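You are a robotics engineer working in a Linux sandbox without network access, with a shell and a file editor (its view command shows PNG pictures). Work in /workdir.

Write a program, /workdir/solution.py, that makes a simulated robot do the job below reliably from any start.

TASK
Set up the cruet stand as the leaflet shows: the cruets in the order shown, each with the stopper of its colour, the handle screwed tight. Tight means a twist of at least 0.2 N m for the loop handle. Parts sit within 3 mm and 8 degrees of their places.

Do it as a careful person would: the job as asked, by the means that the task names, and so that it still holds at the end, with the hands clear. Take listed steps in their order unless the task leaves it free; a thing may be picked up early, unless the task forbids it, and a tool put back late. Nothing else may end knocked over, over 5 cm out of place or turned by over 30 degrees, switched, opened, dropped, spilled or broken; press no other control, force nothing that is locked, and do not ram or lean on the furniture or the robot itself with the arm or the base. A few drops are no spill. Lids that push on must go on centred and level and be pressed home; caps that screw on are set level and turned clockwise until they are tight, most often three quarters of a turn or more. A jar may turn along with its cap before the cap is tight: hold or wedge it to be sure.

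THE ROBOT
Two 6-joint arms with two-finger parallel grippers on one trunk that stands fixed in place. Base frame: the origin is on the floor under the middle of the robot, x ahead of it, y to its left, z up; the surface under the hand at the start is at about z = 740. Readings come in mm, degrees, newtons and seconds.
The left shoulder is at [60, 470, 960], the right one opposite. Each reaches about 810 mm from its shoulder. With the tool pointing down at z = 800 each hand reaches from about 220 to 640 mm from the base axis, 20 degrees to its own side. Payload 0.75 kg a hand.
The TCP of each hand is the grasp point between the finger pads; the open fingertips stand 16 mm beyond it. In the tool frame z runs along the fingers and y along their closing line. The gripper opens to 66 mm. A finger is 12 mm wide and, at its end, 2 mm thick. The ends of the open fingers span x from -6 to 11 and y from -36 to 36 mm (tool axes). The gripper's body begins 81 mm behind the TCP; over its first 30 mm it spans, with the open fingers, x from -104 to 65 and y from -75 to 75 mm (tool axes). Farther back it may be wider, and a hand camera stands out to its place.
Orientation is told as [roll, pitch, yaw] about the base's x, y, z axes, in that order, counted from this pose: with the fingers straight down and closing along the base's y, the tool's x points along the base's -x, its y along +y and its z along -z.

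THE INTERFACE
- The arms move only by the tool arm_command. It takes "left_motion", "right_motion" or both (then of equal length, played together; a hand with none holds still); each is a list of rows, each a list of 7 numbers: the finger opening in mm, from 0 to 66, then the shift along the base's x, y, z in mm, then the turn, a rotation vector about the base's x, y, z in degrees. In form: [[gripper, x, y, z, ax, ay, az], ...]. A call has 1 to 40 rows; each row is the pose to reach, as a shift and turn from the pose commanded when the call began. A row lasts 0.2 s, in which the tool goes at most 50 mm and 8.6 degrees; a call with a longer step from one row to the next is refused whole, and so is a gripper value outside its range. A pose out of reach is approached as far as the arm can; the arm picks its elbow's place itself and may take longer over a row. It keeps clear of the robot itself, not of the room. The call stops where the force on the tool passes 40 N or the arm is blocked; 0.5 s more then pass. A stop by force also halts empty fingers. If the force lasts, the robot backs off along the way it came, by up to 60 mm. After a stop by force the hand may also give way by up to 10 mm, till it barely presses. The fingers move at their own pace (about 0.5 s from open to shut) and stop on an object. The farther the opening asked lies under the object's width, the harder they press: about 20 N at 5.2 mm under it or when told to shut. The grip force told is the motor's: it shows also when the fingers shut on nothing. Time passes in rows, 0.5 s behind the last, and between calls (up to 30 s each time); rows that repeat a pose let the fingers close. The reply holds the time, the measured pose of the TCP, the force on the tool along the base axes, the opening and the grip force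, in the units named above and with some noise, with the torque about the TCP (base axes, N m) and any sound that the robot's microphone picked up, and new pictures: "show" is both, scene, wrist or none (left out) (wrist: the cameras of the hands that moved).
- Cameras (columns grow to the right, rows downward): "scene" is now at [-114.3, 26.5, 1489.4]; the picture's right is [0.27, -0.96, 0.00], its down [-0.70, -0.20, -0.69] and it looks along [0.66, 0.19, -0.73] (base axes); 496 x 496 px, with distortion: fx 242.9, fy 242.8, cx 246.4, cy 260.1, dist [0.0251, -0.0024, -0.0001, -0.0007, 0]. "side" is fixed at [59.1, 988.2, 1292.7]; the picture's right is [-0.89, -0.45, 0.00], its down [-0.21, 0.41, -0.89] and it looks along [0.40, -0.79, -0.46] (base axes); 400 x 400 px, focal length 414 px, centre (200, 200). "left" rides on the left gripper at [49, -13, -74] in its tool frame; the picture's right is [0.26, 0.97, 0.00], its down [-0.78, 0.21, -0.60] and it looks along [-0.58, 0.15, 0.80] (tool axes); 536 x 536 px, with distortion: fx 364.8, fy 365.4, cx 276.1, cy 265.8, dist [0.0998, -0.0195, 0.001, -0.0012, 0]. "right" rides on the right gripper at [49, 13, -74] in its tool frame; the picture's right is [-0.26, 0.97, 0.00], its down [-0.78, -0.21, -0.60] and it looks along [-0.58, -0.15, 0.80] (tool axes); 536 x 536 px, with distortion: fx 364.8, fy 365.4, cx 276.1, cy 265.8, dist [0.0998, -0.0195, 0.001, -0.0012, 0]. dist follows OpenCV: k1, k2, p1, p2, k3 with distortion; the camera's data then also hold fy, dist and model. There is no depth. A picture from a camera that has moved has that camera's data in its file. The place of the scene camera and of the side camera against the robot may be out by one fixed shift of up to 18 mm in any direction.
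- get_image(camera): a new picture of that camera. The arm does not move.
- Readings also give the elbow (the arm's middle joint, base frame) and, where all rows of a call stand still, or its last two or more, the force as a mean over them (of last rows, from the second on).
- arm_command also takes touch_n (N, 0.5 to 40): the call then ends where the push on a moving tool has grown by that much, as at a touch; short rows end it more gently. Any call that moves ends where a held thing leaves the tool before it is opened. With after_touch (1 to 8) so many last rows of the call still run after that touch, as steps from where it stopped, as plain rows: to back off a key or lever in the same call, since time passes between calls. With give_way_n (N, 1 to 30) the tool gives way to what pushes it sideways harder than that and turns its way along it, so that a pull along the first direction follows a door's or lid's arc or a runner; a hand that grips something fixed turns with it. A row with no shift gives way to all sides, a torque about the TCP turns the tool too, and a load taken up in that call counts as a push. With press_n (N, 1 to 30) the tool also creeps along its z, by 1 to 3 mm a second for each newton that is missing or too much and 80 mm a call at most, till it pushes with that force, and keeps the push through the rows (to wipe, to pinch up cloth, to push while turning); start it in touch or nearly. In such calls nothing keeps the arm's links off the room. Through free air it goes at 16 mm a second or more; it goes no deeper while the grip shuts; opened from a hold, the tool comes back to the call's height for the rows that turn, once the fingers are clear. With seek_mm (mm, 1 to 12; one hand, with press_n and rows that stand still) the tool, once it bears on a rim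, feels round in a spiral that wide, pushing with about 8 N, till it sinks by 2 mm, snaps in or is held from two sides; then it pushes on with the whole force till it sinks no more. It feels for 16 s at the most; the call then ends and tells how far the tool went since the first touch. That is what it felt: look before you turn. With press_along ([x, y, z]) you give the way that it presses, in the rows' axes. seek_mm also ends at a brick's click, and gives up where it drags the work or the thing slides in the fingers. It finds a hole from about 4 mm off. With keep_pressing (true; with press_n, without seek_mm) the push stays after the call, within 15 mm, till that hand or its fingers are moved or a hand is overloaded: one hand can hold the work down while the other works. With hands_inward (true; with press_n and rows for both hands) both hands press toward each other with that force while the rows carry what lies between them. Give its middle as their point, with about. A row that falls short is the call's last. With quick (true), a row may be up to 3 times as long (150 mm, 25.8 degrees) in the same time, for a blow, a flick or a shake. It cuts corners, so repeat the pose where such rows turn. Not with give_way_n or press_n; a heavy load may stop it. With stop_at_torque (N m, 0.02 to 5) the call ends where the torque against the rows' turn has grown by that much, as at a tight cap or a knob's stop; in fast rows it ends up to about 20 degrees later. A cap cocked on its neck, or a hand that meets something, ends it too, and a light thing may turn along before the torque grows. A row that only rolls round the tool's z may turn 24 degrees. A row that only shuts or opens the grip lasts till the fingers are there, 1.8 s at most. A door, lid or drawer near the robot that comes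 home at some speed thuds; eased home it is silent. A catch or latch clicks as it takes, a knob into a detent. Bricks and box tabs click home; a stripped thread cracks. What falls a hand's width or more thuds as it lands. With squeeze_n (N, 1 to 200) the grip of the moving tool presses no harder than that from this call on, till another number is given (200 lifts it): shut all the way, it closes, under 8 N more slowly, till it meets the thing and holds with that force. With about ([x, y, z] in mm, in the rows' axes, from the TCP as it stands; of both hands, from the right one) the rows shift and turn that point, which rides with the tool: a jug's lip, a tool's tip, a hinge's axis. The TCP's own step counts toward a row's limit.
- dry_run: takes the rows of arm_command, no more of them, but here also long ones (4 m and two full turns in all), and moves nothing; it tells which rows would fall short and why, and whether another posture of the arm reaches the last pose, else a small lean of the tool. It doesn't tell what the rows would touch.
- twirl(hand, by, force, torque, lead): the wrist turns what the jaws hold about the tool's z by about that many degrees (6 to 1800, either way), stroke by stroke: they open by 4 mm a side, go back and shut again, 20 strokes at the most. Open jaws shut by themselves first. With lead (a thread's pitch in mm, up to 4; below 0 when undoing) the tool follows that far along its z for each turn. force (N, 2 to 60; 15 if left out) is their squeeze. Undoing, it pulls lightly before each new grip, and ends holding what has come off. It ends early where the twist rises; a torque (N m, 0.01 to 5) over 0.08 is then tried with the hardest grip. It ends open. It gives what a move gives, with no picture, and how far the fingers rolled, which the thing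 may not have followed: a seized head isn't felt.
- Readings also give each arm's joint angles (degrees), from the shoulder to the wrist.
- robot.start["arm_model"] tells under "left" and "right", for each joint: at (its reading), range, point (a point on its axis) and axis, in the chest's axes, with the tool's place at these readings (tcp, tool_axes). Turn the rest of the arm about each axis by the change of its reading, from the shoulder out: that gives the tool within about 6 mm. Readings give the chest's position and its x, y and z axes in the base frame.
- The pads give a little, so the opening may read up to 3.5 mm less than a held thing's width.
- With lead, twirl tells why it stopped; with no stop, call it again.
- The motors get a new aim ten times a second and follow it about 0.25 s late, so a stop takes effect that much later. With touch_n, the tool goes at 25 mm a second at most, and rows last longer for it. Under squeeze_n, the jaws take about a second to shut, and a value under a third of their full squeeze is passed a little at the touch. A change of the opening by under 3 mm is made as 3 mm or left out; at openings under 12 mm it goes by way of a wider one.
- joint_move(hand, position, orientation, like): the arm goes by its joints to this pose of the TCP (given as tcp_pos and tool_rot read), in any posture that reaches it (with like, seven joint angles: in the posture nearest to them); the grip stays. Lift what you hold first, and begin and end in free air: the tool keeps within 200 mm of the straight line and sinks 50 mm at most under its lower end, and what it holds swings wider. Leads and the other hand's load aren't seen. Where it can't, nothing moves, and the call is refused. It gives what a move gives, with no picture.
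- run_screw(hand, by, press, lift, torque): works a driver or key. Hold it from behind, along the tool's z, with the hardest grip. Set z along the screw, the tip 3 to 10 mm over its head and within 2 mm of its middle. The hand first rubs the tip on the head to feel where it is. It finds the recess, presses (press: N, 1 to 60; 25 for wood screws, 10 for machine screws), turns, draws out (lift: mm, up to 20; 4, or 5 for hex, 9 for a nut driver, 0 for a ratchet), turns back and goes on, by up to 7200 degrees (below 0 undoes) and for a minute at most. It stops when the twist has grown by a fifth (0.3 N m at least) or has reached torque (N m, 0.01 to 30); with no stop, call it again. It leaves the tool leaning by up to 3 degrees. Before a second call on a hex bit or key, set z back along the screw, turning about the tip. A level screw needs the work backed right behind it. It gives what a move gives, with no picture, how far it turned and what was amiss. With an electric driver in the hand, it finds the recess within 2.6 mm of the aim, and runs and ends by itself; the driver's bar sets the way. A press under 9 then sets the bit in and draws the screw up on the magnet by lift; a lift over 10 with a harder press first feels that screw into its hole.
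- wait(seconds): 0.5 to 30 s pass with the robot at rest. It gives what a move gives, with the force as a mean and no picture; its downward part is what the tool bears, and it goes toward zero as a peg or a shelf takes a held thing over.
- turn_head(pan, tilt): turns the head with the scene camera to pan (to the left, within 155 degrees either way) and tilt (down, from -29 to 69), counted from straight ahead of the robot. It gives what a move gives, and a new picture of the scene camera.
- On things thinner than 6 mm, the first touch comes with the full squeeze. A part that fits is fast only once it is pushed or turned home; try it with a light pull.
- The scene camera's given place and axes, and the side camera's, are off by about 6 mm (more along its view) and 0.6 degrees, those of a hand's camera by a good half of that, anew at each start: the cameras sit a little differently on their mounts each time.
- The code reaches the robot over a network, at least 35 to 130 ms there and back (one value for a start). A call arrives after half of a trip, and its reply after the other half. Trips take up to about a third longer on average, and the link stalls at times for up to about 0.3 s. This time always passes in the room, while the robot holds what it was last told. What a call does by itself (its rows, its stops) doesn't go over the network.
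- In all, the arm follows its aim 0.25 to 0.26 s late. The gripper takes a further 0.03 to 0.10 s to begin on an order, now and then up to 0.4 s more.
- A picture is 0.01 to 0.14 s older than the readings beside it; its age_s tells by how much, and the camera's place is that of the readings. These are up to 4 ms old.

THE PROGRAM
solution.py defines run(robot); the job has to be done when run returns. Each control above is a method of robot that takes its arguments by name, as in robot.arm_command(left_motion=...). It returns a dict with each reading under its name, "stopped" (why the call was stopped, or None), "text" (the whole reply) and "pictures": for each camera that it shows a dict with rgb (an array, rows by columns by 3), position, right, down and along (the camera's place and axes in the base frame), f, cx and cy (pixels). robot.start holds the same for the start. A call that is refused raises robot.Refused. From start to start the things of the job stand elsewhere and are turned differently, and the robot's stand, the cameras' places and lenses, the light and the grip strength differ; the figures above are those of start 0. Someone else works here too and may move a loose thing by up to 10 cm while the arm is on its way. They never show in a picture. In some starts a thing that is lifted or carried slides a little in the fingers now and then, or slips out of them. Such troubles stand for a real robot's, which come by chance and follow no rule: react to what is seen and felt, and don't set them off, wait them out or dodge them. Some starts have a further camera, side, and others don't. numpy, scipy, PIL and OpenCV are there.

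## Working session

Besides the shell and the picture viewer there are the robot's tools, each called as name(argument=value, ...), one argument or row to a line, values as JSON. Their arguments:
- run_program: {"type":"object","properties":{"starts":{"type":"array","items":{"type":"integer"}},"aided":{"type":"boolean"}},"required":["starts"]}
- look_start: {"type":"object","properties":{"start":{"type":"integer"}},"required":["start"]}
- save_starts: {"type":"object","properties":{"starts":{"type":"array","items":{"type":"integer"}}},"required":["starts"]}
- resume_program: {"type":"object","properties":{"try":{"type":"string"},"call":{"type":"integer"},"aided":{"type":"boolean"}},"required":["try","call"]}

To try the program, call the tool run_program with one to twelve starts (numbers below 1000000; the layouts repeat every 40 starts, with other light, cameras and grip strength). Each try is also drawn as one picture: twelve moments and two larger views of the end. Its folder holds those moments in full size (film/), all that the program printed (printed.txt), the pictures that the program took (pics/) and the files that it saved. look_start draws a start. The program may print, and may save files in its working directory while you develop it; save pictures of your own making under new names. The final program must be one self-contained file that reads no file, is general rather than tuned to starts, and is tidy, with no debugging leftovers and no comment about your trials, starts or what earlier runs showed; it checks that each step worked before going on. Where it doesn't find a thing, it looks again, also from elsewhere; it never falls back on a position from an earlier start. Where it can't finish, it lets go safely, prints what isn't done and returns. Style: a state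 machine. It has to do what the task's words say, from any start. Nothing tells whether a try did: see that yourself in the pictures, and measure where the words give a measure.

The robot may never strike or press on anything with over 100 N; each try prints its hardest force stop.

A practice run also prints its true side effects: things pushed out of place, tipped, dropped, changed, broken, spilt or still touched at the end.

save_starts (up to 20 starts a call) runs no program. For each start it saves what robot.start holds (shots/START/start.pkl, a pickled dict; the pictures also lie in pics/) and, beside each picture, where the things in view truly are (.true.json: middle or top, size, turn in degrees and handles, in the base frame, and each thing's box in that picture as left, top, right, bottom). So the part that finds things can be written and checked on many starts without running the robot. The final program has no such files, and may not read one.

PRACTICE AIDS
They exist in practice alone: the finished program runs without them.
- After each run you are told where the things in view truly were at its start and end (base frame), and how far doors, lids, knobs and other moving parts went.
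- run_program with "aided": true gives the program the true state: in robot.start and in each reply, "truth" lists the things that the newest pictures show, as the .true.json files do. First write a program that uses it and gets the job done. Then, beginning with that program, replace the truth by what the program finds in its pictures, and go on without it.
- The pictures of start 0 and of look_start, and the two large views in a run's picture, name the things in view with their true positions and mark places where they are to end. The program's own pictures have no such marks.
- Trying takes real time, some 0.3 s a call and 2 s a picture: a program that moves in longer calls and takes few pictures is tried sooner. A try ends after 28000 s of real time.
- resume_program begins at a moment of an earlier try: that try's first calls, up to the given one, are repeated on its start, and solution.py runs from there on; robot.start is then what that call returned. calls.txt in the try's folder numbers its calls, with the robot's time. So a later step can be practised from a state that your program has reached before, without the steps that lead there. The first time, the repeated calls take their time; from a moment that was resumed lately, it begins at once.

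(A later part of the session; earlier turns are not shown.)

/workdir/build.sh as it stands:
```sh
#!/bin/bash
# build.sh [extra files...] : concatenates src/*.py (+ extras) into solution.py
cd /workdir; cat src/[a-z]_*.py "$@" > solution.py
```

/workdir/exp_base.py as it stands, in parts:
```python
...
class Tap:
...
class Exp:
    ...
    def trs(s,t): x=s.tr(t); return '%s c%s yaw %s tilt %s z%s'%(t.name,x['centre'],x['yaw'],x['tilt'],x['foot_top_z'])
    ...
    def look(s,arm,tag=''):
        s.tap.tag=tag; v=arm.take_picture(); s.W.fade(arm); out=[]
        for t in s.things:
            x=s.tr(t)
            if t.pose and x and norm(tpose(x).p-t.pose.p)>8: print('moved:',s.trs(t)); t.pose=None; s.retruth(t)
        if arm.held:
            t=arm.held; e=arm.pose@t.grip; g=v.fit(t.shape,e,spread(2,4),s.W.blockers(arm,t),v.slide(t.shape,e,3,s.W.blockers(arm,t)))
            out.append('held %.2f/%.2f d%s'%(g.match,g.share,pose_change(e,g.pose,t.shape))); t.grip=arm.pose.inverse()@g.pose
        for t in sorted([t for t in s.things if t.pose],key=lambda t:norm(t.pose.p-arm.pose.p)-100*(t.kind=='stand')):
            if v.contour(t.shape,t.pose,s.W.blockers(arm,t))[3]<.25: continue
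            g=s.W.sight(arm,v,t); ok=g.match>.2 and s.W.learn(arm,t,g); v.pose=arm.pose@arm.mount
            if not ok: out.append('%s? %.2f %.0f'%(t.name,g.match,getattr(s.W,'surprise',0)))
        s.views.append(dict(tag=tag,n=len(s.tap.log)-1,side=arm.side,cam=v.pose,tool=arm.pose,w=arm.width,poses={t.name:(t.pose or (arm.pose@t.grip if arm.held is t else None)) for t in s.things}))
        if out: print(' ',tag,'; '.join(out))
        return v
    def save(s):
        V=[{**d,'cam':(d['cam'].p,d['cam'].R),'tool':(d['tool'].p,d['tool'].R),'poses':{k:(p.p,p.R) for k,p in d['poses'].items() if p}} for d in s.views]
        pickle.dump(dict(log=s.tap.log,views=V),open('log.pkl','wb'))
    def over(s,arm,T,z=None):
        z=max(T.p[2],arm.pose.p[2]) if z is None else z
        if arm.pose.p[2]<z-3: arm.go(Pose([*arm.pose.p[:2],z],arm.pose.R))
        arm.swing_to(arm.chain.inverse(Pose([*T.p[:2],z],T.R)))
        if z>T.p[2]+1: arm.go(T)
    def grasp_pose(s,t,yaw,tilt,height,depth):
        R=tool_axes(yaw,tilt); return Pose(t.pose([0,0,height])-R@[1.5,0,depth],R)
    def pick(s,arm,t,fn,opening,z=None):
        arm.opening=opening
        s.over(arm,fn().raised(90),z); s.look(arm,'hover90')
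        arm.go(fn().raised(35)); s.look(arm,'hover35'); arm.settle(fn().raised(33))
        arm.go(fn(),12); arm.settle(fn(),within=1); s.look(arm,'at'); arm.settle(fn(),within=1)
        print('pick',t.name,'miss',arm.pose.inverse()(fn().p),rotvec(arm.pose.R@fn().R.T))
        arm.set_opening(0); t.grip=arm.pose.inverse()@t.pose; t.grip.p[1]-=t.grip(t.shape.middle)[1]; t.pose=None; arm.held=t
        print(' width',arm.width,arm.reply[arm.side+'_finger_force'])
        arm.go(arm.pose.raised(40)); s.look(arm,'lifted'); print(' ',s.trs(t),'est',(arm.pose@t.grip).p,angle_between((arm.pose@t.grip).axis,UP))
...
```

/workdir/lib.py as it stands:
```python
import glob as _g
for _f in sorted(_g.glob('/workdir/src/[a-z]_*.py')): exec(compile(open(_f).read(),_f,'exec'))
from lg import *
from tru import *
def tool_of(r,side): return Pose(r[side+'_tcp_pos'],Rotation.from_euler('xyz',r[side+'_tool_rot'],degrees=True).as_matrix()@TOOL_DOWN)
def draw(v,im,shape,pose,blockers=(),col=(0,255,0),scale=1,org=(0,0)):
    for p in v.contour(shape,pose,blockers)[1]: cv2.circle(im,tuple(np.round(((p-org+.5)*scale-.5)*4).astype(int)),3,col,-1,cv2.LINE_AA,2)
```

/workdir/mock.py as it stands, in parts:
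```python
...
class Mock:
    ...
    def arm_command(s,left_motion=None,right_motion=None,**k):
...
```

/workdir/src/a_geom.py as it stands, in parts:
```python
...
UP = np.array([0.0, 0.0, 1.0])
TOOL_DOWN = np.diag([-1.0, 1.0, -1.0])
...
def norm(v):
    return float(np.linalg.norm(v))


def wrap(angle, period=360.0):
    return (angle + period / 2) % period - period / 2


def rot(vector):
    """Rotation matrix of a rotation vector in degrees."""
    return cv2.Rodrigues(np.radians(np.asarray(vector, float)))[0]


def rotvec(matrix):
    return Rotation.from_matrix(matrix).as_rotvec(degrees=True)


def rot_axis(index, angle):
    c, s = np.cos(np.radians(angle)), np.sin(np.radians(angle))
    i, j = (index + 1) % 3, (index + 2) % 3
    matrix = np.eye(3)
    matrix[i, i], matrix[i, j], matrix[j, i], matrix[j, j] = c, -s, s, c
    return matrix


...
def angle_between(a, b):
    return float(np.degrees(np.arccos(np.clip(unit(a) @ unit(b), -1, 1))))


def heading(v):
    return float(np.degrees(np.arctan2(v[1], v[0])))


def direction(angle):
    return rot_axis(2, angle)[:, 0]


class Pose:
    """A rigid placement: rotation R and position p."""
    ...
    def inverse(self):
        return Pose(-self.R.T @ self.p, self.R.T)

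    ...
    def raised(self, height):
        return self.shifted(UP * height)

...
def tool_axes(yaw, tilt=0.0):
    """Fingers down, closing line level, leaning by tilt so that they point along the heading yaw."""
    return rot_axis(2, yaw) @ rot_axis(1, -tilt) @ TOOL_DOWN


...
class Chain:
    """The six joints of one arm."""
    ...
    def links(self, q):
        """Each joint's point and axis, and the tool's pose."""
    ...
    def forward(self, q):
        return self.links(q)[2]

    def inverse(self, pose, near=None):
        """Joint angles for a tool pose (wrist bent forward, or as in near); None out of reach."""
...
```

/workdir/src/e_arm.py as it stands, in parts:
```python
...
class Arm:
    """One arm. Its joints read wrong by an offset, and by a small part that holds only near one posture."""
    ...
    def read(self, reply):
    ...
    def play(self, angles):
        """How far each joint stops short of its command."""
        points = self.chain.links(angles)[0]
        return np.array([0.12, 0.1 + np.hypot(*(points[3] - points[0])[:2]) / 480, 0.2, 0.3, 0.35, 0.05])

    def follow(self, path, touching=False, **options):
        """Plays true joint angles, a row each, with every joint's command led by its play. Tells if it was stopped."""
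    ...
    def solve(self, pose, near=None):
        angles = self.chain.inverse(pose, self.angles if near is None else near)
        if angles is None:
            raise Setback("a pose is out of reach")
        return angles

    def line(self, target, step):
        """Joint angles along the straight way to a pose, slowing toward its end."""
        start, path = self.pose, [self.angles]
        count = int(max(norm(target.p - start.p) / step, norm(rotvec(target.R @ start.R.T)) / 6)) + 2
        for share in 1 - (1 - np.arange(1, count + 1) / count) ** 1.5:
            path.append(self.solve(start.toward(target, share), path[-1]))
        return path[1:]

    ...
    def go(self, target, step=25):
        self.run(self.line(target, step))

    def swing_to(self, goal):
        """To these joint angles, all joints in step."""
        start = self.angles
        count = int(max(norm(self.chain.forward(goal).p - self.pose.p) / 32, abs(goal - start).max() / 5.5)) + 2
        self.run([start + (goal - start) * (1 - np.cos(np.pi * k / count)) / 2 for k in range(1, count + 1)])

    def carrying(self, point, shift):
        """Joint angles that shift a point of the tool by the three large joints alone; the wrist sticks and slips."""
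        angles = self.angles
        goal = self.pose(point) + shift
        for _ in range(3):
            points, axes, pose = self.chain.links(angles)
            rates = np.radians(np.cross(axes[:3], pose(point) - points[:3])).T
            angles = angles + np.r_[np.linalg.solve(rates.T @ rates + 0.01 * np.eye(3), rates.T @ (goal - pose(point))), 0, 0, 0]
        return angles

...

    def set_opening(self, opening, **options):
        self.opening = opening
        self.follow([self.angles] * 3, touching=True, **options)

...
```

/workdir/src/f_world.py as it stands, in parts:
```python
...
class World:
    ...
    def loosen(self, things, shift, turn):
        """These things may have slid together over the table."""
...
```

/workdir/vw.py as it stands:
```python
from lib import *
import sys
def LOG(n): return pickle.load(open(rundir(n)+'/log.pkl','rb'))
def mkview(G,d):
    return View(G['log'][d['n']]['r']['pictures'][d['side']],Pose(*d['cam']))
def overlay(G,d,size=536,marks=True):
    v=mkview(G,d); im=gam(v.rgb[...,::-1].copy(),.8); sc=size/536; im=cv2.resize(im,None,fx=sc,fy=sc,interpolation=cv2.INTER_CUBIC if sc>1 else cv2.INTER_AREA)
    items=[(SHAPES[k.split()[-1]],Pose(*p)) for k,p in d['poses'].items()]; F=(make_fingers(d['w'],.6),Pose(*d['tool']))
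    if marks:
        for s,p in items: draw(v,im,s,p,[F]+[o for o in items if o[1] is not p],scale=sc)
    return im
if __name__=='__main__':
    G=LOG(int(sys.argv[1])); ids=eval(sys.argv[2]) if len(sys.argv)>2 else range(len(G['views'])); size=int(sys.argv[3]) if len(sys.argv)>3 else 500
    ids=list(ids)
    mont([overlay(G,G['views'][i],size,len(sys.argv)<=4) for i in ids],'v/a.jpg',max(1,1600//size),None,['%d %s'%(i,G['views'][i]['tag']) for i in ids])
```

```bash
cd /workdir; python3 - <<'EOF'
s=open('src/e_arm.py').read()
a=s.index('    def carrying'); b=s.index('    def set_opening')
s=s[:a]+'''    def carrying(self, point, shift, level=False):
        """Joint angles that shift a point of the tool by the large joints alone, since the wrist sticks and slips.

        A level shift leaves the height free and spares the shoulder, which has the most play."""
        angles, goal = self.angles, self.pose(point) + shift
        joints, ways = ([0, 2], [0, 1]) if level else ([0, 1, 2], [0, 1, 2])
        for _ in range(3):
            points, axes, pose = self.chain.links(angles)
            rates = np.radians(np.cross(axes, pose(point) - points))[np.ix_(joints, ways)]
            angles[joints] += np.linalg.solve(rates @ rates.T + 0.01 * np.eye(len(joints)), rates @ (goal - pose(point))[ways])
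        return angles

    def settle(self, target, point=(0, 0, 0), within=0.6, height_within=2.5, tries=5):
        """Works a point of the tool to where it is when the tool has the target pose."""
        for _ in range(2):
            if norm(rotvec(target.R @ self.pose.R.T)) > 1.5:
                self.run([self.solve(target)] * 2)
        for _ in range(tries):
            miss = target(point) - self.pose(point)
            if norm(miss[:2]) < within and abs(miss[2]) < height_within:
                break
            self.run([self.carrying(point, miss, level=abs(miss[2]) < height_within)] * 2)

    def relax(self):
        """Sets the command to where the arm is, so that it neither pushes nor springs."""
        self.reply = self.robot.joint_move(hand=self.side, position=self.reply[self.side + "_tcp_pos"],
                                           orientation=self.reply[self.side + "_tool_rot"],
                                           like=self.reply[self.side + "_joint angles"])
        self.read(self.reply)
        self.lead = np.zeros(6)

'''+s[b:]
open('src/e_arm.py','w').write(s)
EOF
cat > exp1.py <<'EOF'
def run(robot):
    E=Exp(robot); L=E.L; fr,st=E.by['frame'],E.by['stand']
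    try:
        E.look(L,'start')
        rad=lambda p:heading(p-L.chain.shoulder)
        near=lambda t,a:a+wrap(heading(t.pose.R[:,0])-a,90)
        E.pick(L,fr,lambda:E.grasp_pose(fr,near(fr,rad(fr.pose.p)),0,13,7),38)
        def tgt(h,dx=0,dy=0,a=0):
            y=near(st,rad(st.pose.p)); g=fr.grip; k=round(wrap(heading((tool_axes(y)@g.R)[:,0])-heading(st.pose.R[:,0]))/90)
            return st.pose@Pose([dx,dy,h],rot_axis(2,90*k+a))@g.inverse()
        def rel(tag):
            P=st.pose.inverse()@L.pose@fr.grip; print('  ',tag,P.p,'yaw %.1f tilt %.1f'%(wrap(heading(P.R[:,0]),90),angle_between(P.axis,UP)),'F',L.force,(L.reply['stopped'] or '')[:18],L.reply['clock']); return P.p[2]
        E.over(L,tgt(110),900); E.look(L,'over'); 
        for dx,dy,a in((0,0,0),(1.5,0,0),(0,-1.5,0),(0,0,5),(0,0,-9),(0,0,14),(-1.3,1.3,4)):
            print('trial',dx,dy,a)
            L.go(tgt(95,0,0,a)); L.go(tgt(84,0,0,a)); E.W.loosen([st],1,1); E.look(L,'near'); L.settle(tgt(83,0,0,a),fr.grip.p); rel('ready')
            L.go(tgt(68,dx,dy,a),6); L.settle(tgt(67,dx,dy,a),fr.grip.p); rel('stud')
            L.follow(L.line(L.pose.raised(-32),2),touching=True,touch_n=12); z=rel('touch')
            if z>46:
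                L.follow([L.angles]*10,touching=True,press_n=10); z=rel('press')
            if z>46:
                L.follow([L.angles]*4,touching=True,press_n=8,seek_mm=3); z=rel('seek')
            L.relax(); rel('relaxed')
            E.W.loosen([st],1,1); E.look(L,'down'); rel('seen'); print('  ',E.trs(fr),E.trs(st))
            L.go(L.pose.raised(88-z),8); rel('out')
    finally: E.save()
EOF
./build.sh exp_base.py exp1.py
```

```text
(no output)
```

run_program(
  starts=[2],
  aided=true,
)

```text
start 2: the program crashed; ended at 22 s after 16 calls; force stops 1, the hardest at 40 N; side effects: cs frame is still touched; picture: runs/012_start2/film.png
truly, at the start (base frame, mm): cruet stand middle [397.0, 223.0, 778.0], turned 166.0 degrees; ring frame middle [383.0, 454.0, 751.0], turned -137.0 degrees; pink cruet middle [506.0, -142.0, 785.0], turned -34.0 degrees; pink stopper middle [428.0, -27.0, 759.0], turned 104.0 degrees; green cruet middle [432.0, 78.0, 785.0], turned -22.0 degrees; green stopper middle [292.0, -51.0, 759.0], turned -141.0 degrees; yellow cruet middle [546.0, 38.0, 785.0], turned 92.0 degrees; yellow stopper middle [566.0, 134.0, 759.0], turned -177.0 degrees; blue cruet middle [414.0, -219.0, 785.0], turned 157.0 degrees; blue stopper middle [567.0, -102.0, 759.0], turned 133.0 degrees; loop handle middle [337.0, 66.0, 749.0], turned 103.0 degrees; drilled stopper block middle [345.0, -75.0, 752.0], turned -90.0 degrees; large tree tier middle [450.0, -390.0, 770.0], turned -79.0 degrees
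truly, at the end (base frame, mm): cruet stand middle [397.0, 223.0, 778.0], turned 166.0 degrees; ring frame middle [453.0, 376.0, 751.0], turned -138.0 degrees; pink cruet middle [506.0, -142.0, 785.0], turned -34.0 degrees; pink stopper middle [428.0, -27.0, 759.0], turned 104.0 degrees; green cruet middle [432.0, 78.0, 785.0], turned -22.0 degrees; green stopper middle [292.0, -51.0, 759.0], turned -141.0 degrees; yellow cruet middle [546.0, 38.0, 785.0], turned 92.0 degrees; yellow stopper middle [566.0, 134.0, 759.0], turned -177.0 degrees; blue cruet middle [414.0, -219.0, 785.0], turned 157.0 degrees; blue stopper middle [567.0, -102.0, 759.0], turned 133.0 degrees; loop handle middle [337.0, 66.0, 749.0], turned 103.0 degrees; cruet leaflet middle [724.0, 379.0, 873.0], turned -90.0 degrees; drilled stopper block middle [345.0, -75.0, 752.0], turned -90.0 degrees; large tree tier middle [450.0, -390.0, 770.0], turned -79.0 degrees
moved: frame c[447.0, 378.0, 751.0] yaw -138.0 tilt 0 z[740.0, 762.0]
Traceback (most recent call last):
  File "solution.py", line 816, in run
    E.pick(L,fr,lambda:E.grasp_pose(fr,near(fr,rad(fr.pose.p)),0,13,7),38)
    ~~~~~~^^^^^^^^^^^^^^^^^^^^^^^^^^^^^^^^^^^^^^^^^^^^^^^^^^^^^^^^^^^^^^^^
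  File "solution.py", line 802, in pick
    arm.go(fn(),12); arm.settle(fn(),within=1); s.look(arm,'at'); arm.settle(fn(),within=1)
                     ~~~~~~~~~~^^^^^^^^^^^^^^^
  File "solution.py", line 631, in settle
    self.run([self.carrying(point, miss, level=abs(miss[2]) < height_within)] * 2)
    ~~~~~~~~^^^^^^^^^^^^^^^^^^^^^^^^^^^^^^^^^^^^^^^^^^^^^^^^^^^^^^^^^^^^^^^^^^^^^^
  File "solution.py", line 599, in run
    raise Setback("the %s arm was stopped: %s" % (self.side, self.reply["stopped"]))
<run_path>.Setback: the left arm was stopped: stopped in row 2 (left hand): the force on the tool passed its limit at 40 N (the readings are from after the stop); the commanded pose is now the measured one
```

```bash
cd /workdir; python3 - <<'EOF'
s=open('exp_base.py').read()
s=s.replace("print('moved:',s.trs(t))","print('moved:',tag,s.trs(t))")
s=s.replace("""        s.over(arm,fn().raised(90),z); s.look(arm,'hover90')
        arm.go(fn().raised(35)); s.look(arm,'hover35'); arm.settle(fn().raised(33))
        arm.go(fn(),12); arm.settle(fn(),within=1); s.look(arm,'at'); arm.settle(fn(),within=1)
""","""        while True:
            p=t.pose.p
            s.over(arm,fn().raised(90),z); s.look(arm,'hover90')
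            if norm(t.pose.p-p)>8: continue
            arm.go(fn().raised(35)); s.look(arm,'hover35')
            if norm(t.pose.p-p)>8: continue
            arm.settle(fn().raised(33),height_within=8); arm.follow(arm.line(fn(),5),touch_n=15); arm.settle(fn(),within=1); s.look(arm,'at')
            if norm(t.pose.p-p)>8: continue
            arm.settle(fn(),within=1); break
""")
open('exp_base.py','w').write(s)
EOF
./build.sh exp_base.py exp1.py
```

```text
(no output)
```

run_program(
  starts=[2],
  aided=true,
)

```text
start 2: the program ran to its end; ended at 260 s after 149 calls; force stops 0; side effects: cs frame is still touched; picture: runs/013_start2/film.png
truly, at the start (base frame, mm): cruet stand middle [397.0, 223.0, 778.0], turned 166.0 degrees; ring frame middle [383.0, 454.0, 751.0], turned -137.0 degrees; pink cruet middle [506.0, -142.0, 785.0], turned -34.0 degrees; pink stopper middle [428.0, -27.0, 759.0], turned 104.0 degrees; green cruet middle [432.0, 78.0, 785.0], turned -22.0 degrees; green stopper middle [292.0, -51.0, 759.0], turned -141.0 degrees; yellow cruet middle [546.0, 38.0, 785.0], turned 92.0 degrees; yellow stopper middle [566.0, 134.0, 759.0], turned -177.0 degrees; blue cruet middle [414.0, -219.0, 785.0], turned 157.0 degrees; blue stopper middle [567.0, -102.0, 759.0], turned 133.0 degrees; loop handle middle [337.0, 66.0, 749.0], turned 103.0 degrees; drilled stopper block middle [345.0, -75.0, 752.0], turned -90.0 degrees; large tree tier middle [450.0, -390.0, 770.0], turned -79.0 degrees
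truly, at the end (base frame, mm): cruet stand middle [386.0, 231.0, 778.0], turned 166.0 degrees; ring frame middle [383.0, 234.0, 827.0], turned -104.0 degrees; pink cruet middle [506.0, -142.0, 785.0], turned -34.0 degrees; pink stopper middle [428.0, -27.0, 759.0], turned 104.0 degrees; green cruet middle [432.0, 78.0, 785.0], turned -22.0 degrees; green stopper middle [292.0, -51.0, 759.0], turned -141.0 degrees; yellow cruet middle [546.0, 38.0, 785.0], turned 92.0 degrees; yellow stopper middle [566.0, 134.0, 759.0], turned -177.0 degrees; blue cruet middle [414.0, -219.0, 785.0], turned 157.0 degrees; blue stopper middle [567.0, -102.0, 759.0], turned 133.0 degrees; loop handle middle [337.0, 66.0, 749.0], turned 103.0 degrees; drilled stopper block middle [345.0, -75.0, 752.0], turned -90.0 degrees; cruet leaflet middle [724.0, 379.0, 873.0], turned -90.0 degrees; large tree tier middle [450.0, -390.0, 770.0], turned -79.0 degrees; candelabra leaflet middle [726.0, -49.0, 873.0], turned 90.0 degrees
t 2.2 F [ 1.7 -0.9 -7.5]  151.4
trial 0 0 -9
  near held 0.57/0.52 d[-0.  0.  0. -0.  0.  0.]
   ready [-1.2  0.5 82.9] yaw -10.5 tilt 0.1 F [-0.9  0.4 -5.9]  159.6
   stud [ 0.  -0.6 65.7] yaw -8.9 tilt 0.3 F [ 1.2 -0.9 -5.2]  164.9
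   touch [-0.7 -0.4 62.1] yaw -8.9 tilt 0.2 F [-2.   1.7 -1.6] stopped in row 6 ( 167.2
   press [-1.9 -0.2 61.7] yaw -8.9 tilt 0.6 F [-5.8  3.7  8.4]  169.8
   seek [ 0.8 -0.  59.7] yaw -8.0 tilt 3.0 F [ 1.2 -2.2  5.3] stopped in row 4 ( 183.3
   relaxed [ 0.8 -0.1 59.7] yaw -8.0 tilt 3.0 F [-0.4  0.6  7.1]  184.1
  down held 0.57/0.52 d[ 0.  -0.   0.1 -0.2 -0.2  0.2]
   seen [ 0.5  0.1 59.8] yaw -7.7 tilt 3.3 F [-0.7  0.2  6.7]  184.9
   frame c[388.0, 230.0, 811.0] yaw -115.0 tilt 3 z[797.0, 826.0] stand c[389.0, 229.0, 778.0] yaw 165.0 tilt 0 z[740.0, 817.0]
   out [ 6.7 -1.4 76.4] yaw -7.7 tilt 1.4 F [-0.5  0.2 -5.9]  186.6
trial 0 0 14
  near held 0.57/0.52 d[ 0.  0. -0. -0. -0. -0.]
   ready [-0.7 -0.5 83.1] yaw 14.1 tilt 0.1 F [-6.   3.4 -0.1]  195.0
   stud [ 0.6  0.2 65.8] yaw 13.9 tilt 0.1 F [-2.6  0.5  0. ]  201.3
   touch [ 0.1  0.2 61.4] yaw 13.8 tilt 0.2 F [-1.4  1.1 -2.1] stopped in row 5 ( 203.1
   press [-0.9  0.2 60.6] yaw 13.6 tilt 0.7 F [-4.7  1.7  9.7]  205.7
   seek [ 1.   0.1 60.1] yaw 14.7 tilt 2.0 F [ 0.1 13.3  7.4]  222.6
   relaxed [ 1.1  0.  60.1] yaw 14.7 tilt 2.0 F [0.3 1.2 5.8]  223.4
  down held 0.60/0.51 d[-0.1  0.   0.1 -0.  -0.5 -0.2]
   seen [ 0.7 -0.1 60. ] yaw 13.9 tilt 2.5 F [0.2 1.1 4.4]  224.2
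   frame c[388.0, 229.0, 812.0] yaw -93.0 tilt 3 z[797.0, 826.0] stand c[389.0, 230.0, 778.0] yaw 165.0 tilt 0 z[740.0, 817.0]
   out [ 6.9 -2.5 76.5] yaw 14.1 tilt 1.8 F [ 0.9  0.6 -4.9]  225.9
trial -1.3 1.3 4
  near held 0.57/0.51 d[-0. -0. -0. -0. -0. -0.]
   ready [-0.1 -0.5 82.4] yaw 4.4 tilt 0.2 F [ 1.3 -1.1  1.6]  231.0
   stud [-1.2  0.7 65.3] yaw 3.5 tilt 0.2 F [ 0.8 -0.4  1.8]  233.3
   touch [ 0.4  0.  59.7] yaw 3.0 tilt 0.5 F [-1.7  0.  -1.5] stopped in row 5 ( 234.9
   press [-0.1  0.1 59.4] yaw 3.0 tilt 0.4 F [-3.3  2.4  8.2]  237.5
   seek [-0.1 -0.3 41.7] yaw 2.6 tilt 0.8 F [ 7.6 -5.4  8. ]  256.1
   relaxed [-0.1 -0.2 41.8] yaw 2.5 tilt 0.8 F [ 1.  -0.5  6.8]  256.9
  down held 0.53/0.50 d[-0.1  0.   0.2 -0.4 -0.1 -0. ]
   seen [ 0.   0.3 41.5] yaw 2.5 tilt 0.8 F [-0.4  0.7  7.7]  257.6
   frame c[388.0, 230.0, 793.0] yaw -104.0 tilt 1 z[781.0, 805.0] stand c[388.0, 230.0, 778.0] yaw 165.0 tilt 0 z[740.0, 817.0]
   out [ 6.9 -1.8 75.6] yaw 2.9 tilt 1.3 F [ 1.2 -0.7 -6.6]  259.8
```

```bash
cd /workdir; grep -v 'held' runs/013_start2/printed.txt | cut -c1-150 | head -48; python3 - <<'EOF'
from vw import *
G=LOG(13)
for e in G['log']:
    if 'seek_mm' in e['k']: print(e['r']['stopped'], [l for l in e['r']['text'].split('\n') if 'went' in l or 'sound' in l or 'heard' in l])
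print([e['r']['text'] for e in G['log'] if e['call']=='joint_move'][0][-400:])
print({k for e in G['log'] for k in e['r']})
EOF
```

```text
pick frame miss [-0.6  0.7 -1.9] [ 0.1 -0.2 -0.6]
 width 23.2 32.8
  frame c[379.0, 455.0, 788.0] yaw -138.0 tilt 0 z[776.0, 799.0] est [379.8 455.2 776.8] 0.6356908408612874
trial 0 0 0
   ready [ 0.6  0.1 82.4] yaw 0.2 tilt 0.1 F [-0.7  0.5 -5.6]  41.9
   stud [ 0.2  0.5 66.3] yaw -0.4 tilt 0.5 F [ 5.2 -3.6 -3.9]  47.2
   touch [-0.3  0.  60.6] yaw -0.5 tilt 0.7 F [-1.5  1.1 -1.5] stopped in row 6 ( 49.6
   press [-0.4 -0.1 56.8] yaw -0.5 tilt 0.6 F [-1.3  0.   2.6]  52.2
   seek [-0.4 -1.  41.2] yaw -0.9 tilt 2.2 F [-9.8 -4.4  9. ]  70.4
   relaxed [-0.3 -1.  41.2] yaw -0.9 tilt 2.2 F [-3.5  0.5 11.1]  71.2
   seen [-0.4 -0.2 41.4] yaw -0.5 tilt 0.3 F [-1.6  0.5  9.5]  72.0
   frame c[398.0, 224.0, 793.0] yaw -105.0 tilt 0 z[782.0, 804.0] stand c[397.0, 224.0, 778.0] yaw 166.0 tilt 0 z[740.0, 817.0]
   out [ 5.6 -2.7 76.2] yaw -0.6 tilt 2.4 F [ 0.2 -0.4 -6. ]  74.1
trial 1.5 0 0
   ready [ 1.1 -0.7 81.4] yaw 1.8 tilt 0.4 F [-4.3  3.8  0.3]  81.9
   stud [ 1.5  0.1 67.1] yaw -0.5 tilt 0.4 F [-4.3  2.9  0.3]  88.5
   touch [ 0.6 -0.1 60.4] yaw -0.4 tilt 0.4 F [-2.9  1.2 -1.6] stopped in row 6 ( 90.3
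   press [-0.3 -0.  59.8] yaw -0.4 tilt 0.7 F [-4.7  2.7  9.5]  92.9
   seek [ 0.1 -0.4 41.6] yaw -0.2 tilt 0.8 F [ 2.  -2.3  2.7] stopped in row 4 ( 100.2
   relaxed [ 0.1 -0.5 41.6] yaw -0.2 tilt 0.8 F [0.3 0.2 6.8]  101.0
   seen [ 0.1  0.3 41.4] yaw -0.5 tilt 0.2 F [-0.6  0.4  8. ]  101.8
   frame c[396.0, 224.0, 793.0] yaw -106.0 tilt 0 z[782.0, 804.0] stand c[396.0, 225.0, 778.0] yaw 166.0 tilt 0 z[740.0, 817.0]
   out [ 5.6 -2.9 74.8] yaw -0.5 tilt 2.3 F [-0.4 -1.4 -5.6]  103.9
trial 0 -1.5 0
   ready [ 0.4  0.2 82.8] yaw 1.0 tilt 0.1 F [ 0.2 -0.7  1.5]  108.8
   stud [ 1.6 -2.1 64. ] yaw -0.2 tilt 0.3 F [ 1.3 -1.4  1.2]  115.1
   touch [ 0.5 -0.2 41.9] yaw -0.4 tilt 0.3 F [ 3.5 -2.3  4.7] stopped in row 14  118.5
   relaxed [ 0.5 -0.2 42. ] yaw -0.4 tilt 0.3 F [-0.9  0.9  8.2]  119.3
   seen [ 0.1  0.1 41.5] yaw -0.4 tilt 0.3 F [-0.6  0.   8.1]  120.1
   frame c[394.0, 226.0, 793.0] yaw -107.0 tilt 0 z[782.0, 804.0] stand c[394.0, 226.0, 778.0] yaw 165.0 tilt 0 z[740.0, 817.0]
   out [ 7.4 -2.3 76. ] yaw -0.3 tilt 1.8 F [ 0.1  0.3 -6. ]  122.2
trial 0 0 5
   ready [ 0.4  0.1 83.1] yaw 5.4 tilt 0.4 F [-4.1  2.4 -0.6]  129.0
   stud [ 0.2 -0.2 65.8] yaw 4.6 tilt 0.5 F [-0.9  1.3 -5.5]  135.3
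   touch [ 0.5  0.6 61.1] yaw 4.2 tilt 0.4 F [-2.2  1.  -1.3] stopped in row 6 ( 137.6
   press [-0.6  0.5 60.5] yaw 4.1 tilt 0.8 F [-3.9  0.8  7. ]  140.2
   seek [ 0.9 -0.5 41.5] yaw 3.9 tilt 1.0 F [-1.3  0.7  0.8] stopped in row 4 ( 147.7
   relaxed [ 0.9 -0.6 41.6] yaw 3.9 tilt 1.0 F [0.3 0.1 5.6]  148.5
   seen [-0.1  0.2 41.5] yaw 3.8 tilt 0.2 F [-0.1  0.5  7.1]  149.2
   frame c[391.0, 227.0, 793.0] yaw -104.0 tilt 0 z[782.0, 804.0] stand c[391.0, 228.0, 778.0] yaw 165.0 tilt 0 z[740.0, 817.0]
   out [ 5.5 -2.5 74.3] yaw 3.7 tilt 2.2 F [ 1.7 -0.9 -7.5]  151.4
trial 0 0 -9
   ready [-1.2  0.5 82.9] yaw -10.5 tilt 0.1 F [-0.9  0.4 -5.9]  159.6
   stud [ 0.  -0.6 65.7] yaw -8.9 tilt 0.3 F [ 1.2 -0.9 -5.2]  164.9
   touch [-0.7 -0.4 62.1] yaw -8.9 tilt 0.2 F [-2.   1.7 -1.6] stopped in row 6 ( 167.2
   press [-1.9 -0.2 61.7] yaw -8.9 tilt 0.6 F [-5.8  3.7  8.4]  169.8
   seek [ 0.8 -0.  59.7] yaw -8.0 tilt 3.0 F [ 1.2 -2.2  5.3] stopped in row 4 ( 183.3
   relaxed [ 0.8 -0.1 59.7] yaw -8.0 tilt 3.0 F [-0.4  0.6  7.1]  184.1
None ['the left tool went since the first touch: [-0.4, 1.1, -0.3]']
stopped in row 4 (left hand): it sank and bears again, or is held from two sides; the commanded pose is now the measured one ['the left tool went since the first touch: [-0.2, 0.5, -18.2]']
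stopped in row 4 (left hand): it sank and bears again, or is held from two sides; the commanded pose is now the measured one ['the left tool went since the first touch: [-0.7, 1.1, -18.8]']
stopped in row 4 (left hand): it sank and bears again, or is held from two sides; the commanded pose is now the measured one ['the left tool went since the first touch: [-3.0, 1.1, -2.0]']
None ['the left tool went since the first touch: [-1.8, 0.1, -0.4]']
None ['the left tool went since the first touch: [-0.2, -0.1, -0.1]']
.9, 1032.5]
right_tool_rot: [-0.3, 0.3, 0.0]
right_force: [-0.5, 0.0, -0.2]
right_moment: [-0.02, 0.04, 0.02]
right_gripper_width: 66.0
right_finger_force: 0.1
right_joint angles: [51.4, 14.3, 0.0, 76.4, 0.1, 89.8, 51.3]
right_elbow: [142.1, -367.0, 1236.1]
chest position: [-0.3, -0.2, 959.9]
chest axes: [[1.0, 0.0, 0.0002], [0.0, 1.0, 0.0001], [-0.0002, -0.0001, 1.0]]
head pan, tilt: [12.4, 50.9]
{'left_elbow', 'right_mean force', 'right_elbow', 'left_moment', 'left_joint angles', 'left_force', 'stopped in row 5 (left hand)', 'right_finger_force', 'chest axes', 'right_force', 'stopped in row 14 (left hand)', "left joints allow a turn about the tool's z of", 'head pan, tilt', 'stopped', 'truth', 'left_finger_force', 'right_moment', 'stopped in row 6 (left hand)', 'right_tool_rot', 'right_joint angles', 'the left tool went since the first touch', 'clock', 'left_tcp_pos', 'text', 'stopped in row 4 (left hand)', 'pictures', 'left_mean force', 'right_tcp_pos', 'chest position', 'right_gripper_width', 'left_gripper_width', 'left_tool_rot'}
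```

```bash
cd /workdir; python3 - <<'EOF'
from vw import *
G=LOG(13); ch=Chain('left'); aim=None; n=0
for e in G['log']:
    r=e['r']; q=ch.inverse(tool_of(r,'left'))
    if e['call']=='joint_move': aim=Pose(e['k']['position'],Rotation.from_euler('xyz',e['k']['orientation'],degrees=True).as_matrix()@TOOL_DOWN); print('--'); n+=1
    elif r['stopped'] or 'press_n' in e['k']: aim=None
    elif aim: row=np.array(e['k']['left_motion'][-1]); aim=Pose(aim.p+row[1:4],rot(row[4:])@aim.R)
    if aim and n<4: print(r['clock'],'dq',(q-q0).round(1),'lead',(ch.inverse(aim)-q).round(2),r['left_force'])
    q0=q
EOF
```

```text
--
71.2 dq [ 0. -0.  0. -0. -0.  0.] lead [-0.01  0.01 -0.02  0.    0.01 -0.01] [-3.5, 0.5, 11.1]
72.0 dq [0. 0. 0. 0. 0. 0.] lead [-0.01  0.01 -0.02  0.    0.01 -0.01] [-1.6, 0.5, 9.5]
74.1 dq [ 0.  -3.9 -1.6  0.1  7.7 -0.2] lead [-0.02 -2.51 -0.39  0.14 -0.05  0.06] [0.2, -0.4, -6.0]
75.1 dq [ 0.1 -2.5 -0.  -0.4  0.6  0.9] lead [ 0.22 -2.32 -0.72 -0.26  0.12  0.13] [1.6, 0.4, -5.6]
76.1 dq [ 0.3  1.   0.  -0.1 -1.9  0.5] lead [ 0.02 -0.38  0.23  0.23 -0.51 -0.24] [1.2, 0.3, 0.9]
76.9 dq [-0.   0.1 -0.   0.   0.  -0. ] lead [ 0.03 -0.44  0.24  0.18 -0.55 -0.2 ] [0.0, 0.4, 1.4]
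78.0 dq [-0.   0.3  0.8  0.1 -0.6 -0.1] lead [-0.13 -0.35 -0.17  0.09  0.07 -0.14] [1.3, -1.0, 1.7]
79.0 dq [-0.   0.1 -0.  -0.1  0.1  0. ] lead [-0.26 -0.42 -0.23  0.16  0.01 -0.16] [-1.5, 1.4, 0.8]
80.0 dq [-0.1 -0.  -0.   0.1  0.1 -0.2] lead [-0.23 -0.41 -0.31  0.11 -0.13  0.01] [-3.4, 3.1, 0.3]
80.9 dq [-0.1  0.1 -0.1  0.3  0.3 -0.3] lead [-0.07 -0.48 -0.36 -0.15 -0.41  0.28] [-3.4, 2.1, 0.1]
81.9 dq [-0.  -0.   0.  -0.1 -0.1  0.4] lead [-0.04 -0.45 -0.6  -0.09 -0.34 -0.16] [-4.3, 3.8, 0.3]
83.3 dq [-0.   1.   1.3 -0.2 -3.5 -1.7] lead [ 0.12 -0.07 -0.42 -0.18  0.29 -0.14] [0.8, -1.2, 2.6]
84.5 dq [ 0.2  0.   0.4 -0.4  0.2  0.1] lead [ 0.09 -0.09 -0.21  0.22  0.05 -0.24] [0.8, 0.6, 0.4]
85.5 dq [ 0.1  0.1  0.  -0.1 -0.1  0.3] lead [ 0.17 -0.21 -0.77  0.36  0.15 -0.5 ] [-5.0, 4.2, 0.0]
86.5 dq [ 0.1  0.1 -0.2  0.4  0.1 -0.4] lead [ 0.18 -0.26 -0.88 -0.07  0.06 -0.12] [-5.8, 4.8, -0.3]
87.5 dq [-0.   0.1 -0.1 -0.1 -0.1 -0.1] lead [-0.2  -0.31 -0.92  0.01  0.16 -0.06] [-4.1, 2.9, 0.6]
88.5 dq [-0.1 -0.  -0.   0.   0.  -0. ] lead [-0.21 -0.29 -0.9   0.01  0.13 -0.05] [-4.3, 2.9, 0.3]
--
101.0 dq [-0. -0.  0.  0. -0. -0.] lead [ 0.01  0.01 -0.02 -0.    0.01  0.01] [0.3, 0.2, 6.8]
101.8 dq [0. 0. 0. 0. 0. 0.] lead [ 0.01  0.01 -0.02 -0.    0.01  0.01] [-0.6, 0.4, 8.0]
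103.9 dq [-0.1 -3.7 -1.7  0.1  7.7 -0.3] lead [ 0.15 -2.71 -0.26  0.24 -0.07  0.1 ] [-0.4, -1.4, -5.6]
104.9 dq [ 0.  -2.8 -0.1 -0.4  1.1  0.7] lead [ 0.31 -2.32 -0.73 -0.13  0.06  0.19] [-0.5, 0.0, -6.4]
105.9 dq [ 0.5  0.7  0.1  0.1 -2.1  0.5] lead [-0.01 -0.1   0.05  0.32 -0.34 -0.09] [1.8, -0.2, 1.3]
106.7 dq [ 0.   0.   0.1 -0.  -0.1  0. ] lead [-0.02 -0.11 -0.01  0.32 -0.28 -0.12] [1.0, -0.8, 2.5]
107.8 dq [-0.   0.6  0.5  0.2 -0.   0.2] lead [-0.28 -0.02  0.13  0.15 -0.23 -0.31] [1.2, -1.2, 1.4]
108.8 dq [-0.3  0.1  0.1 -0.  -0.  -0.1] lead [-0.34 -0.12  0.12  0.18 -0.22 -0.25] [0.2, -0.7, 1.5]
110.2 dq [-0.3  1.8  0.8  0.1 -2.4 -0.9] lead [-0.26 -0.2   0.25 -0.   -0.56 -0.66] [0.8, -1.1, 2.9]
111.1 dq [-0.   0.2  0.   0.  -0.2 -0.3] lead [-0.06 -0.35 -0.28 -0.01 -0.38 -0.35] [-3.3, 1.9, 1.4]
112.1 dq [-0.  0. -0.  0. -0. -0.] lead [ 0.   -0.37 -0.35 -0.01 -0.38 -0.35] [-3.2, 2.3, 1.4]
113.1 dq [ 0.1  0.  -0.  -0.1 -0.5  0. ] lead [ 0.01 -0.38 -0.42  0.09  0.12 -0.37] [-1.0, 1.9, 1.2]
114.1 dq [-0.1  0.1 -0.   0.2  0.1 -0.5] lead [ 0.12 -0.45  0.19 -0.15  0.03  0.15] [1.1, -0.3, 0.6]
115.1 dq [ 0.  -0.   0.4 -0.  -0.1  0. ] lead [ 0.12 -0.42 -0.09 -0.15  0.1   0.12] [1.3, -1.4, 1.2]
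--
119.3 dq [ 0. -0. -0.  0.  0. -0.] lead [ 0.    0.01  0.   -0.   -0.02  0.  ] [-0.9, 0.9, 8.2]
120.1 dq [ 0.  0.  0. -0. -0.  0.] lead [0. 0. 0. 0. 0. 0.] [-0.6, 0.0, 8.1]
122.2 dq [-0.  -4.2 -1.3  0.3  7.6 -0.2] lead [ 0.03 -2.26 -0.66  0.08  0.04 -0.02] [0.1, 0.3, -6.0]
123.2 dq [ 0.3 -1.5 -1.4 -1.2  1.8  5.9] lead [ 0.13 -2.58 -0.59 -0.03 -0.04  0.21] [0.1, 0.9, -5.6]
124.2 dq [ 0.   0.4  0.5  0.5 -2.5  0.2] lead [-0.1  -0.43  0.12  0.03 -0.11  0.14] [1.2, -1.6, 1.8]
125.0 dq [-0.  0.  0. -0. -0. -0.] lead [-0.1  -0.44  0.08  0.03 -0.06  0.14] [1.1, -1.5, 2.0]
126.0 dq [-0.   0.3  0.8  0.1  0.3 -1.7] lead [-0.2  -0.54  0.17  0.15  0.09 -0.26] [0.2, -0.8, 0.8]
127.0 dq [-0.  -0.   0.1  0.1 -0.  -0.1] lead [-0.23 -0.52 -0.47  0.1   0.09 -0.18] [-1.6, 0.3, 0.5]
128.0 dq [-0.1  0.  -0.1  0.3  0.1 -0.4] lead [-0.16 -0.54 -0.59 -0.2   0.    0.23] [-6.7, 3.3, -0.2]
129.0 dq [-0.   0.  -0.1  0.1  0.   0.2] lead [-0.23 -0.54 -0.63 -0.26 -0.02  0.01] [-4.1, 2.4, -0.6]
130.4 dq [ 0.1  1.4  0.5 -0.5 -2.5 -0.1] lead [ 0.02 -0.3   0.21 -0.4  -0.72  0.16] [-0.8, -1.2, 2.7]
131.4 dq [ 0.   0.5  0.3 -0.5 -0.7  0.4] lead [ 0.06 -0.32 -0.08  0.13  0.   -0.24] [1.0, -0.7, 0.9]
132.4 dq [ 0.3  0.1  0.2 -0.  -0.1  0.2] lead [-0.02 -0.42  0.11  0.16  0.06 -0.39] [0.6, -0.2, 1.5]
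133.3 dq [-0.1 -0.1  0.   0.2  0.1 -0.3] lead [-0.16 -2.47  0.06 -0.02 -0.01 -0.07] [6.0, -4.4, -5.3]
134.3 dq [-0.1 -0.1  0.1 -0.2 -0.  -0.1] lead [-0.14 -2.34 -0.49  0.14 -0.    0.  ] [1.0, -0.9, -6.3]
135.3 dq [ 0.1  0.  -0.2 -0.1  0.1  0.2] lead [ 0.05 -2.36 -0.47  0.2  -0.11 -0.24] [-0.9, 1.3, -5.5]
--
--
--
--
```

```bash
cd /workdir; cat > exp2.py <<'EOF'
def run(robot):
    tap=Tap(robot); out=[]; rng=np.random.default_rng(1)
    for side in('left','right'):
        A=Arm(tap,side); A.reply=robot.start; sg=A.chain.sign
        for k in range(14):
            while True:
                r=rng.uniform(300,660); h=rng.uniform(-10,35)*sg; tilt=rng.choice([0,0,20,45,-20]); 
                q=A.chain.inverse(Pose([*(A.chain.shoulder+r*direction(h))[:2],rng.uniform(1000,1040) if r<520 else 1070],tool_axes(h+rng.uniform(-90,90),tilt)))
                if q is not None and q[4]>20 and q[4]<110 and q[2]>35 and abs(q[3])<100 and q[1]>-30: break
            A.swing_to(q); A.relax(); c=A.reading.copy()
            for d in(-1,1,-1,1):
                goal=c+d*(5 if k>=0 else 3)*np.array([1,1,1,1,1,1.]); b=A.chain.forward(c); rows=[]
                for u in(.3,.6,.85,1):
                    P=A.chain.forward(c+(goal-c)*u); rows.append([66.,*map(float,P.p-b.p),*map(float,rotvec(P.R@b.R.T))])
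                q0=A.reading; rep=tap.arm_command(**{side+'_motion':rows}); A.read(rep); A.reply=rep; c=goal
                out.append((side,d,A.reading.copy(),c-A.reading,A.reading-q0,A.force))
                if rep['stopped']: print(rep['stopped']); break
            A.lead=np.zeros(6)
        A.swing_to(A.chain.inverse(Pose([330,-470*sg,1050],tool_axes(0))))
    pickle.dump(out,open('play.pkl','wb'))
EOF
./build.sh exp_base.py exp2.py
```

```text
(no output)
```

run_program(
  starts=[2,5,29],
)

```text
start 2: the program ran to its end; ended at 280 s after 172 calls; force stops 0; side effects: none; picture: runs/014_start2/film.png
truly, at the start (base frame, mm): cruet stand middle [397.0, 223.0, 778.0], turned 166.0 degrees; ring frame middle [383.0, 454.0, 751.0], turned -137.0 degrees; pink cruet middle [506.0, -142.0, 785.0], turned -34.0 degrees; pink stopper middle [428.0, -27.0, 759.0], turned 104.0 degrees; green cruet middle [432.0, 78.0, 785.0], turned -22.0 degrees; green stopper middle [292.0, -51.0, 759.0], turned -141.0 degrees; yellow cruet middle [546.0, 38.0, 785.0], turned 92.0 degrees; yellow stopper middle [566.0, 134.0, 759.0], turned -177.0 degrees; blue cruet middle [414.0, -219.0, 785.0], turned 157.0 degrees; blue stopper middle [567.0, -102.0, 759.0], turned 133.0 degrees; loop handle middle [337.0, 66.0, 749.0], turned 103.0 degrees; drilled stopper block middle [345.0, -75.0, 752.0], turned -90.0 degrees; large tree tier middle [450.0, -390.0, 770.0], turned -79.0 degrees
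truly, at the end (base frame, mm): cruet stand middle [397.0, 223.0, 778.0], turned 166.0 degrees; ring frame middle [383.0, 454.0, 751.0], turned -137.0 degrees; pink cruet middle [506.0, -142.0, 785.0], turned -34.0 degrees; pink stopper middle [428.0, -27.0, 759.0], turned 104.0 degrees; green cruet middle [432.0, 78.0, 785.0], turned -22.0 degrees; green stopper middle [292.0, -51.0, 759.0], turned -141.0 degrees; yellow cruet middle [546.0, 38.0, 785.0], turned 92.0 degrees; yellow stopper middle [566.0, 134.0, 759.0], turned -177.0 degrees; blue cruet middle [414.0, -219.0, 785.0], turned 157.0 degrees; blue stopper middle [567.0, -102.0, 759.0], turned 133.0 degrees; loop handle middle [337.0, 66.0, 749.0], turned 103.0 degrees; medium tree tier middle [360.0, -550.0, 769.0], turned -79.0 degrees; large tree tier middle [450.0, -390.0, 770.0], turned -79.0 degrees; pointed tree top middle [510.0, -550.0, 771.0], turned -79.0 degrees; tree leaflet middle [724.0, -481.0, 873.0], turned -90.0 degrees

start 5: the program ran to its end; ended at 291 s after 172 calls; force stops 0; side effects: none; picture: runs/014_start5/film.png
truly, at the start (base frame, mm): cruet stand middle [523.0, -42.0, 778.0], turned 6.0 degrees; ring frame middle [532.0, 121.0, 751.0], turned -179.0 degrees; pink cruet middle [454.0, -206.0, 785.0], turned 93.0 degrees; pink stopper middle [288.0, 1.0, 759.0], turned 164.0 degrees; green cruet middle [416.0, -287.0, 785.0], turned -116.0 degrees; green stopper middle [400.0, -57.0, 759.0], turned 11.0 degrees; yellow cruet middle [580.0, -164.0, 785.0], turned -93.0 degrees; yellow stopper middle [478.0, -275.0, 759.0], turned 36.0 degrees; blue cruet middle [394.0, 87.0, 785.0], turned -59.0 degrees; blue stopper middle [350.0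, 15.0, 759.0], turned 154.0 degrees; loop handle middle [460.0, 270.0, 749.0], turned -120.0 degrees; drilled stopper block middle [345.0, -225.0, 752.0], turned -90.0 degrees; candelabra leaflet middle [726.0, -199.0, 873.0], turned 90.0 degrees; large tree tier middle [450.0, -540.0, 770.0], turned -79.0 degrees
truly, at the end (base frame, mm): cruet stand middle [523.0, -42.0, 778.0], turned 6.0 degrees; ring frame middle [532.0, 121.0, 751.0], turned -179.0 degrees; pink cruet middle [454.0, -206.0, 785.0], turned 93.0 degrees; pink stopper middle [288.0, 1.0, 759.0], turned 164.0 degrees; green cruet middle [416.0, -287.0, 785.0], turned -116.0 degrees; green stopper middle [400.0, -57.0, 759.0], turned 11.0 degrees; yellow cruet middle [580.0, -164.0, 785.0], turned -93.0 degrees; yellow stopper middle [478.0, -275.0, 759.0], turned 36.0 degrees; blue cruet middle [394.0, 87.0, 785.0], turned -59.0 degrees; blue stopper middle [350.0, 15.0, 759.0], turned 154.0 degrees; loop handle middle [460.0, 270.0, 749.0], turned -120.0 degrees; large tree tier middle [450.0, -540.0, 770.0], turned -79.0 degrees; medium tree tier middle [360.0, -700.0, 769.0], turned -79.0 degrees; drilled stopper block middle [345.0, -225.0, 752.0], turned -90.0 degrees; pointed tree top middle [510.0, -700.0, 771.0], turned -79.0 degrees

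start 29: the program ran to its end; ended at 274 s after 172 calls; force stops 0; side effects: none; picture: runs/014_start29/film.png
truly, at the start (base frame, mm): cruet stand middle [483.0, 226.0, 778.0], turned 32.0 degrees; ring frame middle [435.0, 435.0, 751.0], turned -85.0 degrees; pink cruet middle [322.0, 175.0, 785.0], turned 61.0 degrees; pink stopper middle [347.0, 110.0, 759.0], turned 145.0 degrees; green cruet middle [524.0, 40.0, 785.0], turned -179.0 degrees; green stopper middle [293.0, 87.0, 759.0], turned 139.0 degrees; yellow cruet middle [408.0, 82.0, 785.0], turned 171.0 degrees; yellow stopper middle [306.0, -201.0, 759.0], turned -143.0 degrees; blue cruet middle [508.0, -21.0, 785.0], turned -9.0 degrees; blue stopper middle [463.0, -197.0, 759.0], turned -126.0 degrees; loop handle middle [304.0, 231.0, 749.0], turned -114.0 degrees; drilled stopper block middle [345.0, -25.0, 752.0], turned -90.0 degrees; cruet leaflet middle [724.0, 429.0, 873.0], turned -90.0 degrees; large tree tier middle [450.0, -340.0, 770.0], turned -79.0 degrees; candelabra leaflet middle [726.0, 1.0, 873.0], turned 90.0 degrees
truly, at the end (base frame, mm): cruet stand middle [483.0, 226.0, 778.0], turned 32.0 degrees; ring frame middle [435.0, 435.0, 751.0], turned -85.0 degrees; pink cruet middle [322.0, 175.0, 785.0], turned 61.0 degrees; pink stopper middle [347.0, 110.0, 759.0], turned 145.0 degrees; green cruet middle [524.0, 40.0, 785.0], turned -179.0 degrees; green stopper middle [293.0, 87.0, 759.0], turned 139.0 degrees; yellow cruet middle [408.0, 82.0, 785.0], turned 171.0 degrees; yellow stopper middle [306.0, -201.0, 759.0], turned -143.0 degrees; blue cruet middle [508.0, -21.0, 785.0], turned -9.0 degrees; blue stopper middle [463.0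, -197.0, 759.0], turned -126.0 degrees; loop handle middle [304.0, 231.0, 749.0], turned -114.0 degrees; medium tree tier middle [360.0, -500.0, 769.0], turned -79.0 degrees; large tree tier middle [450.0, -340.0, 770.0], turned -79.0 degrees; pointed tree top middle [510.0, -500.0, 771.0], turned -79.0 degrees; tree leaflet middle [724.0, -431.0, 873.0], turned -90.0 degrees
```

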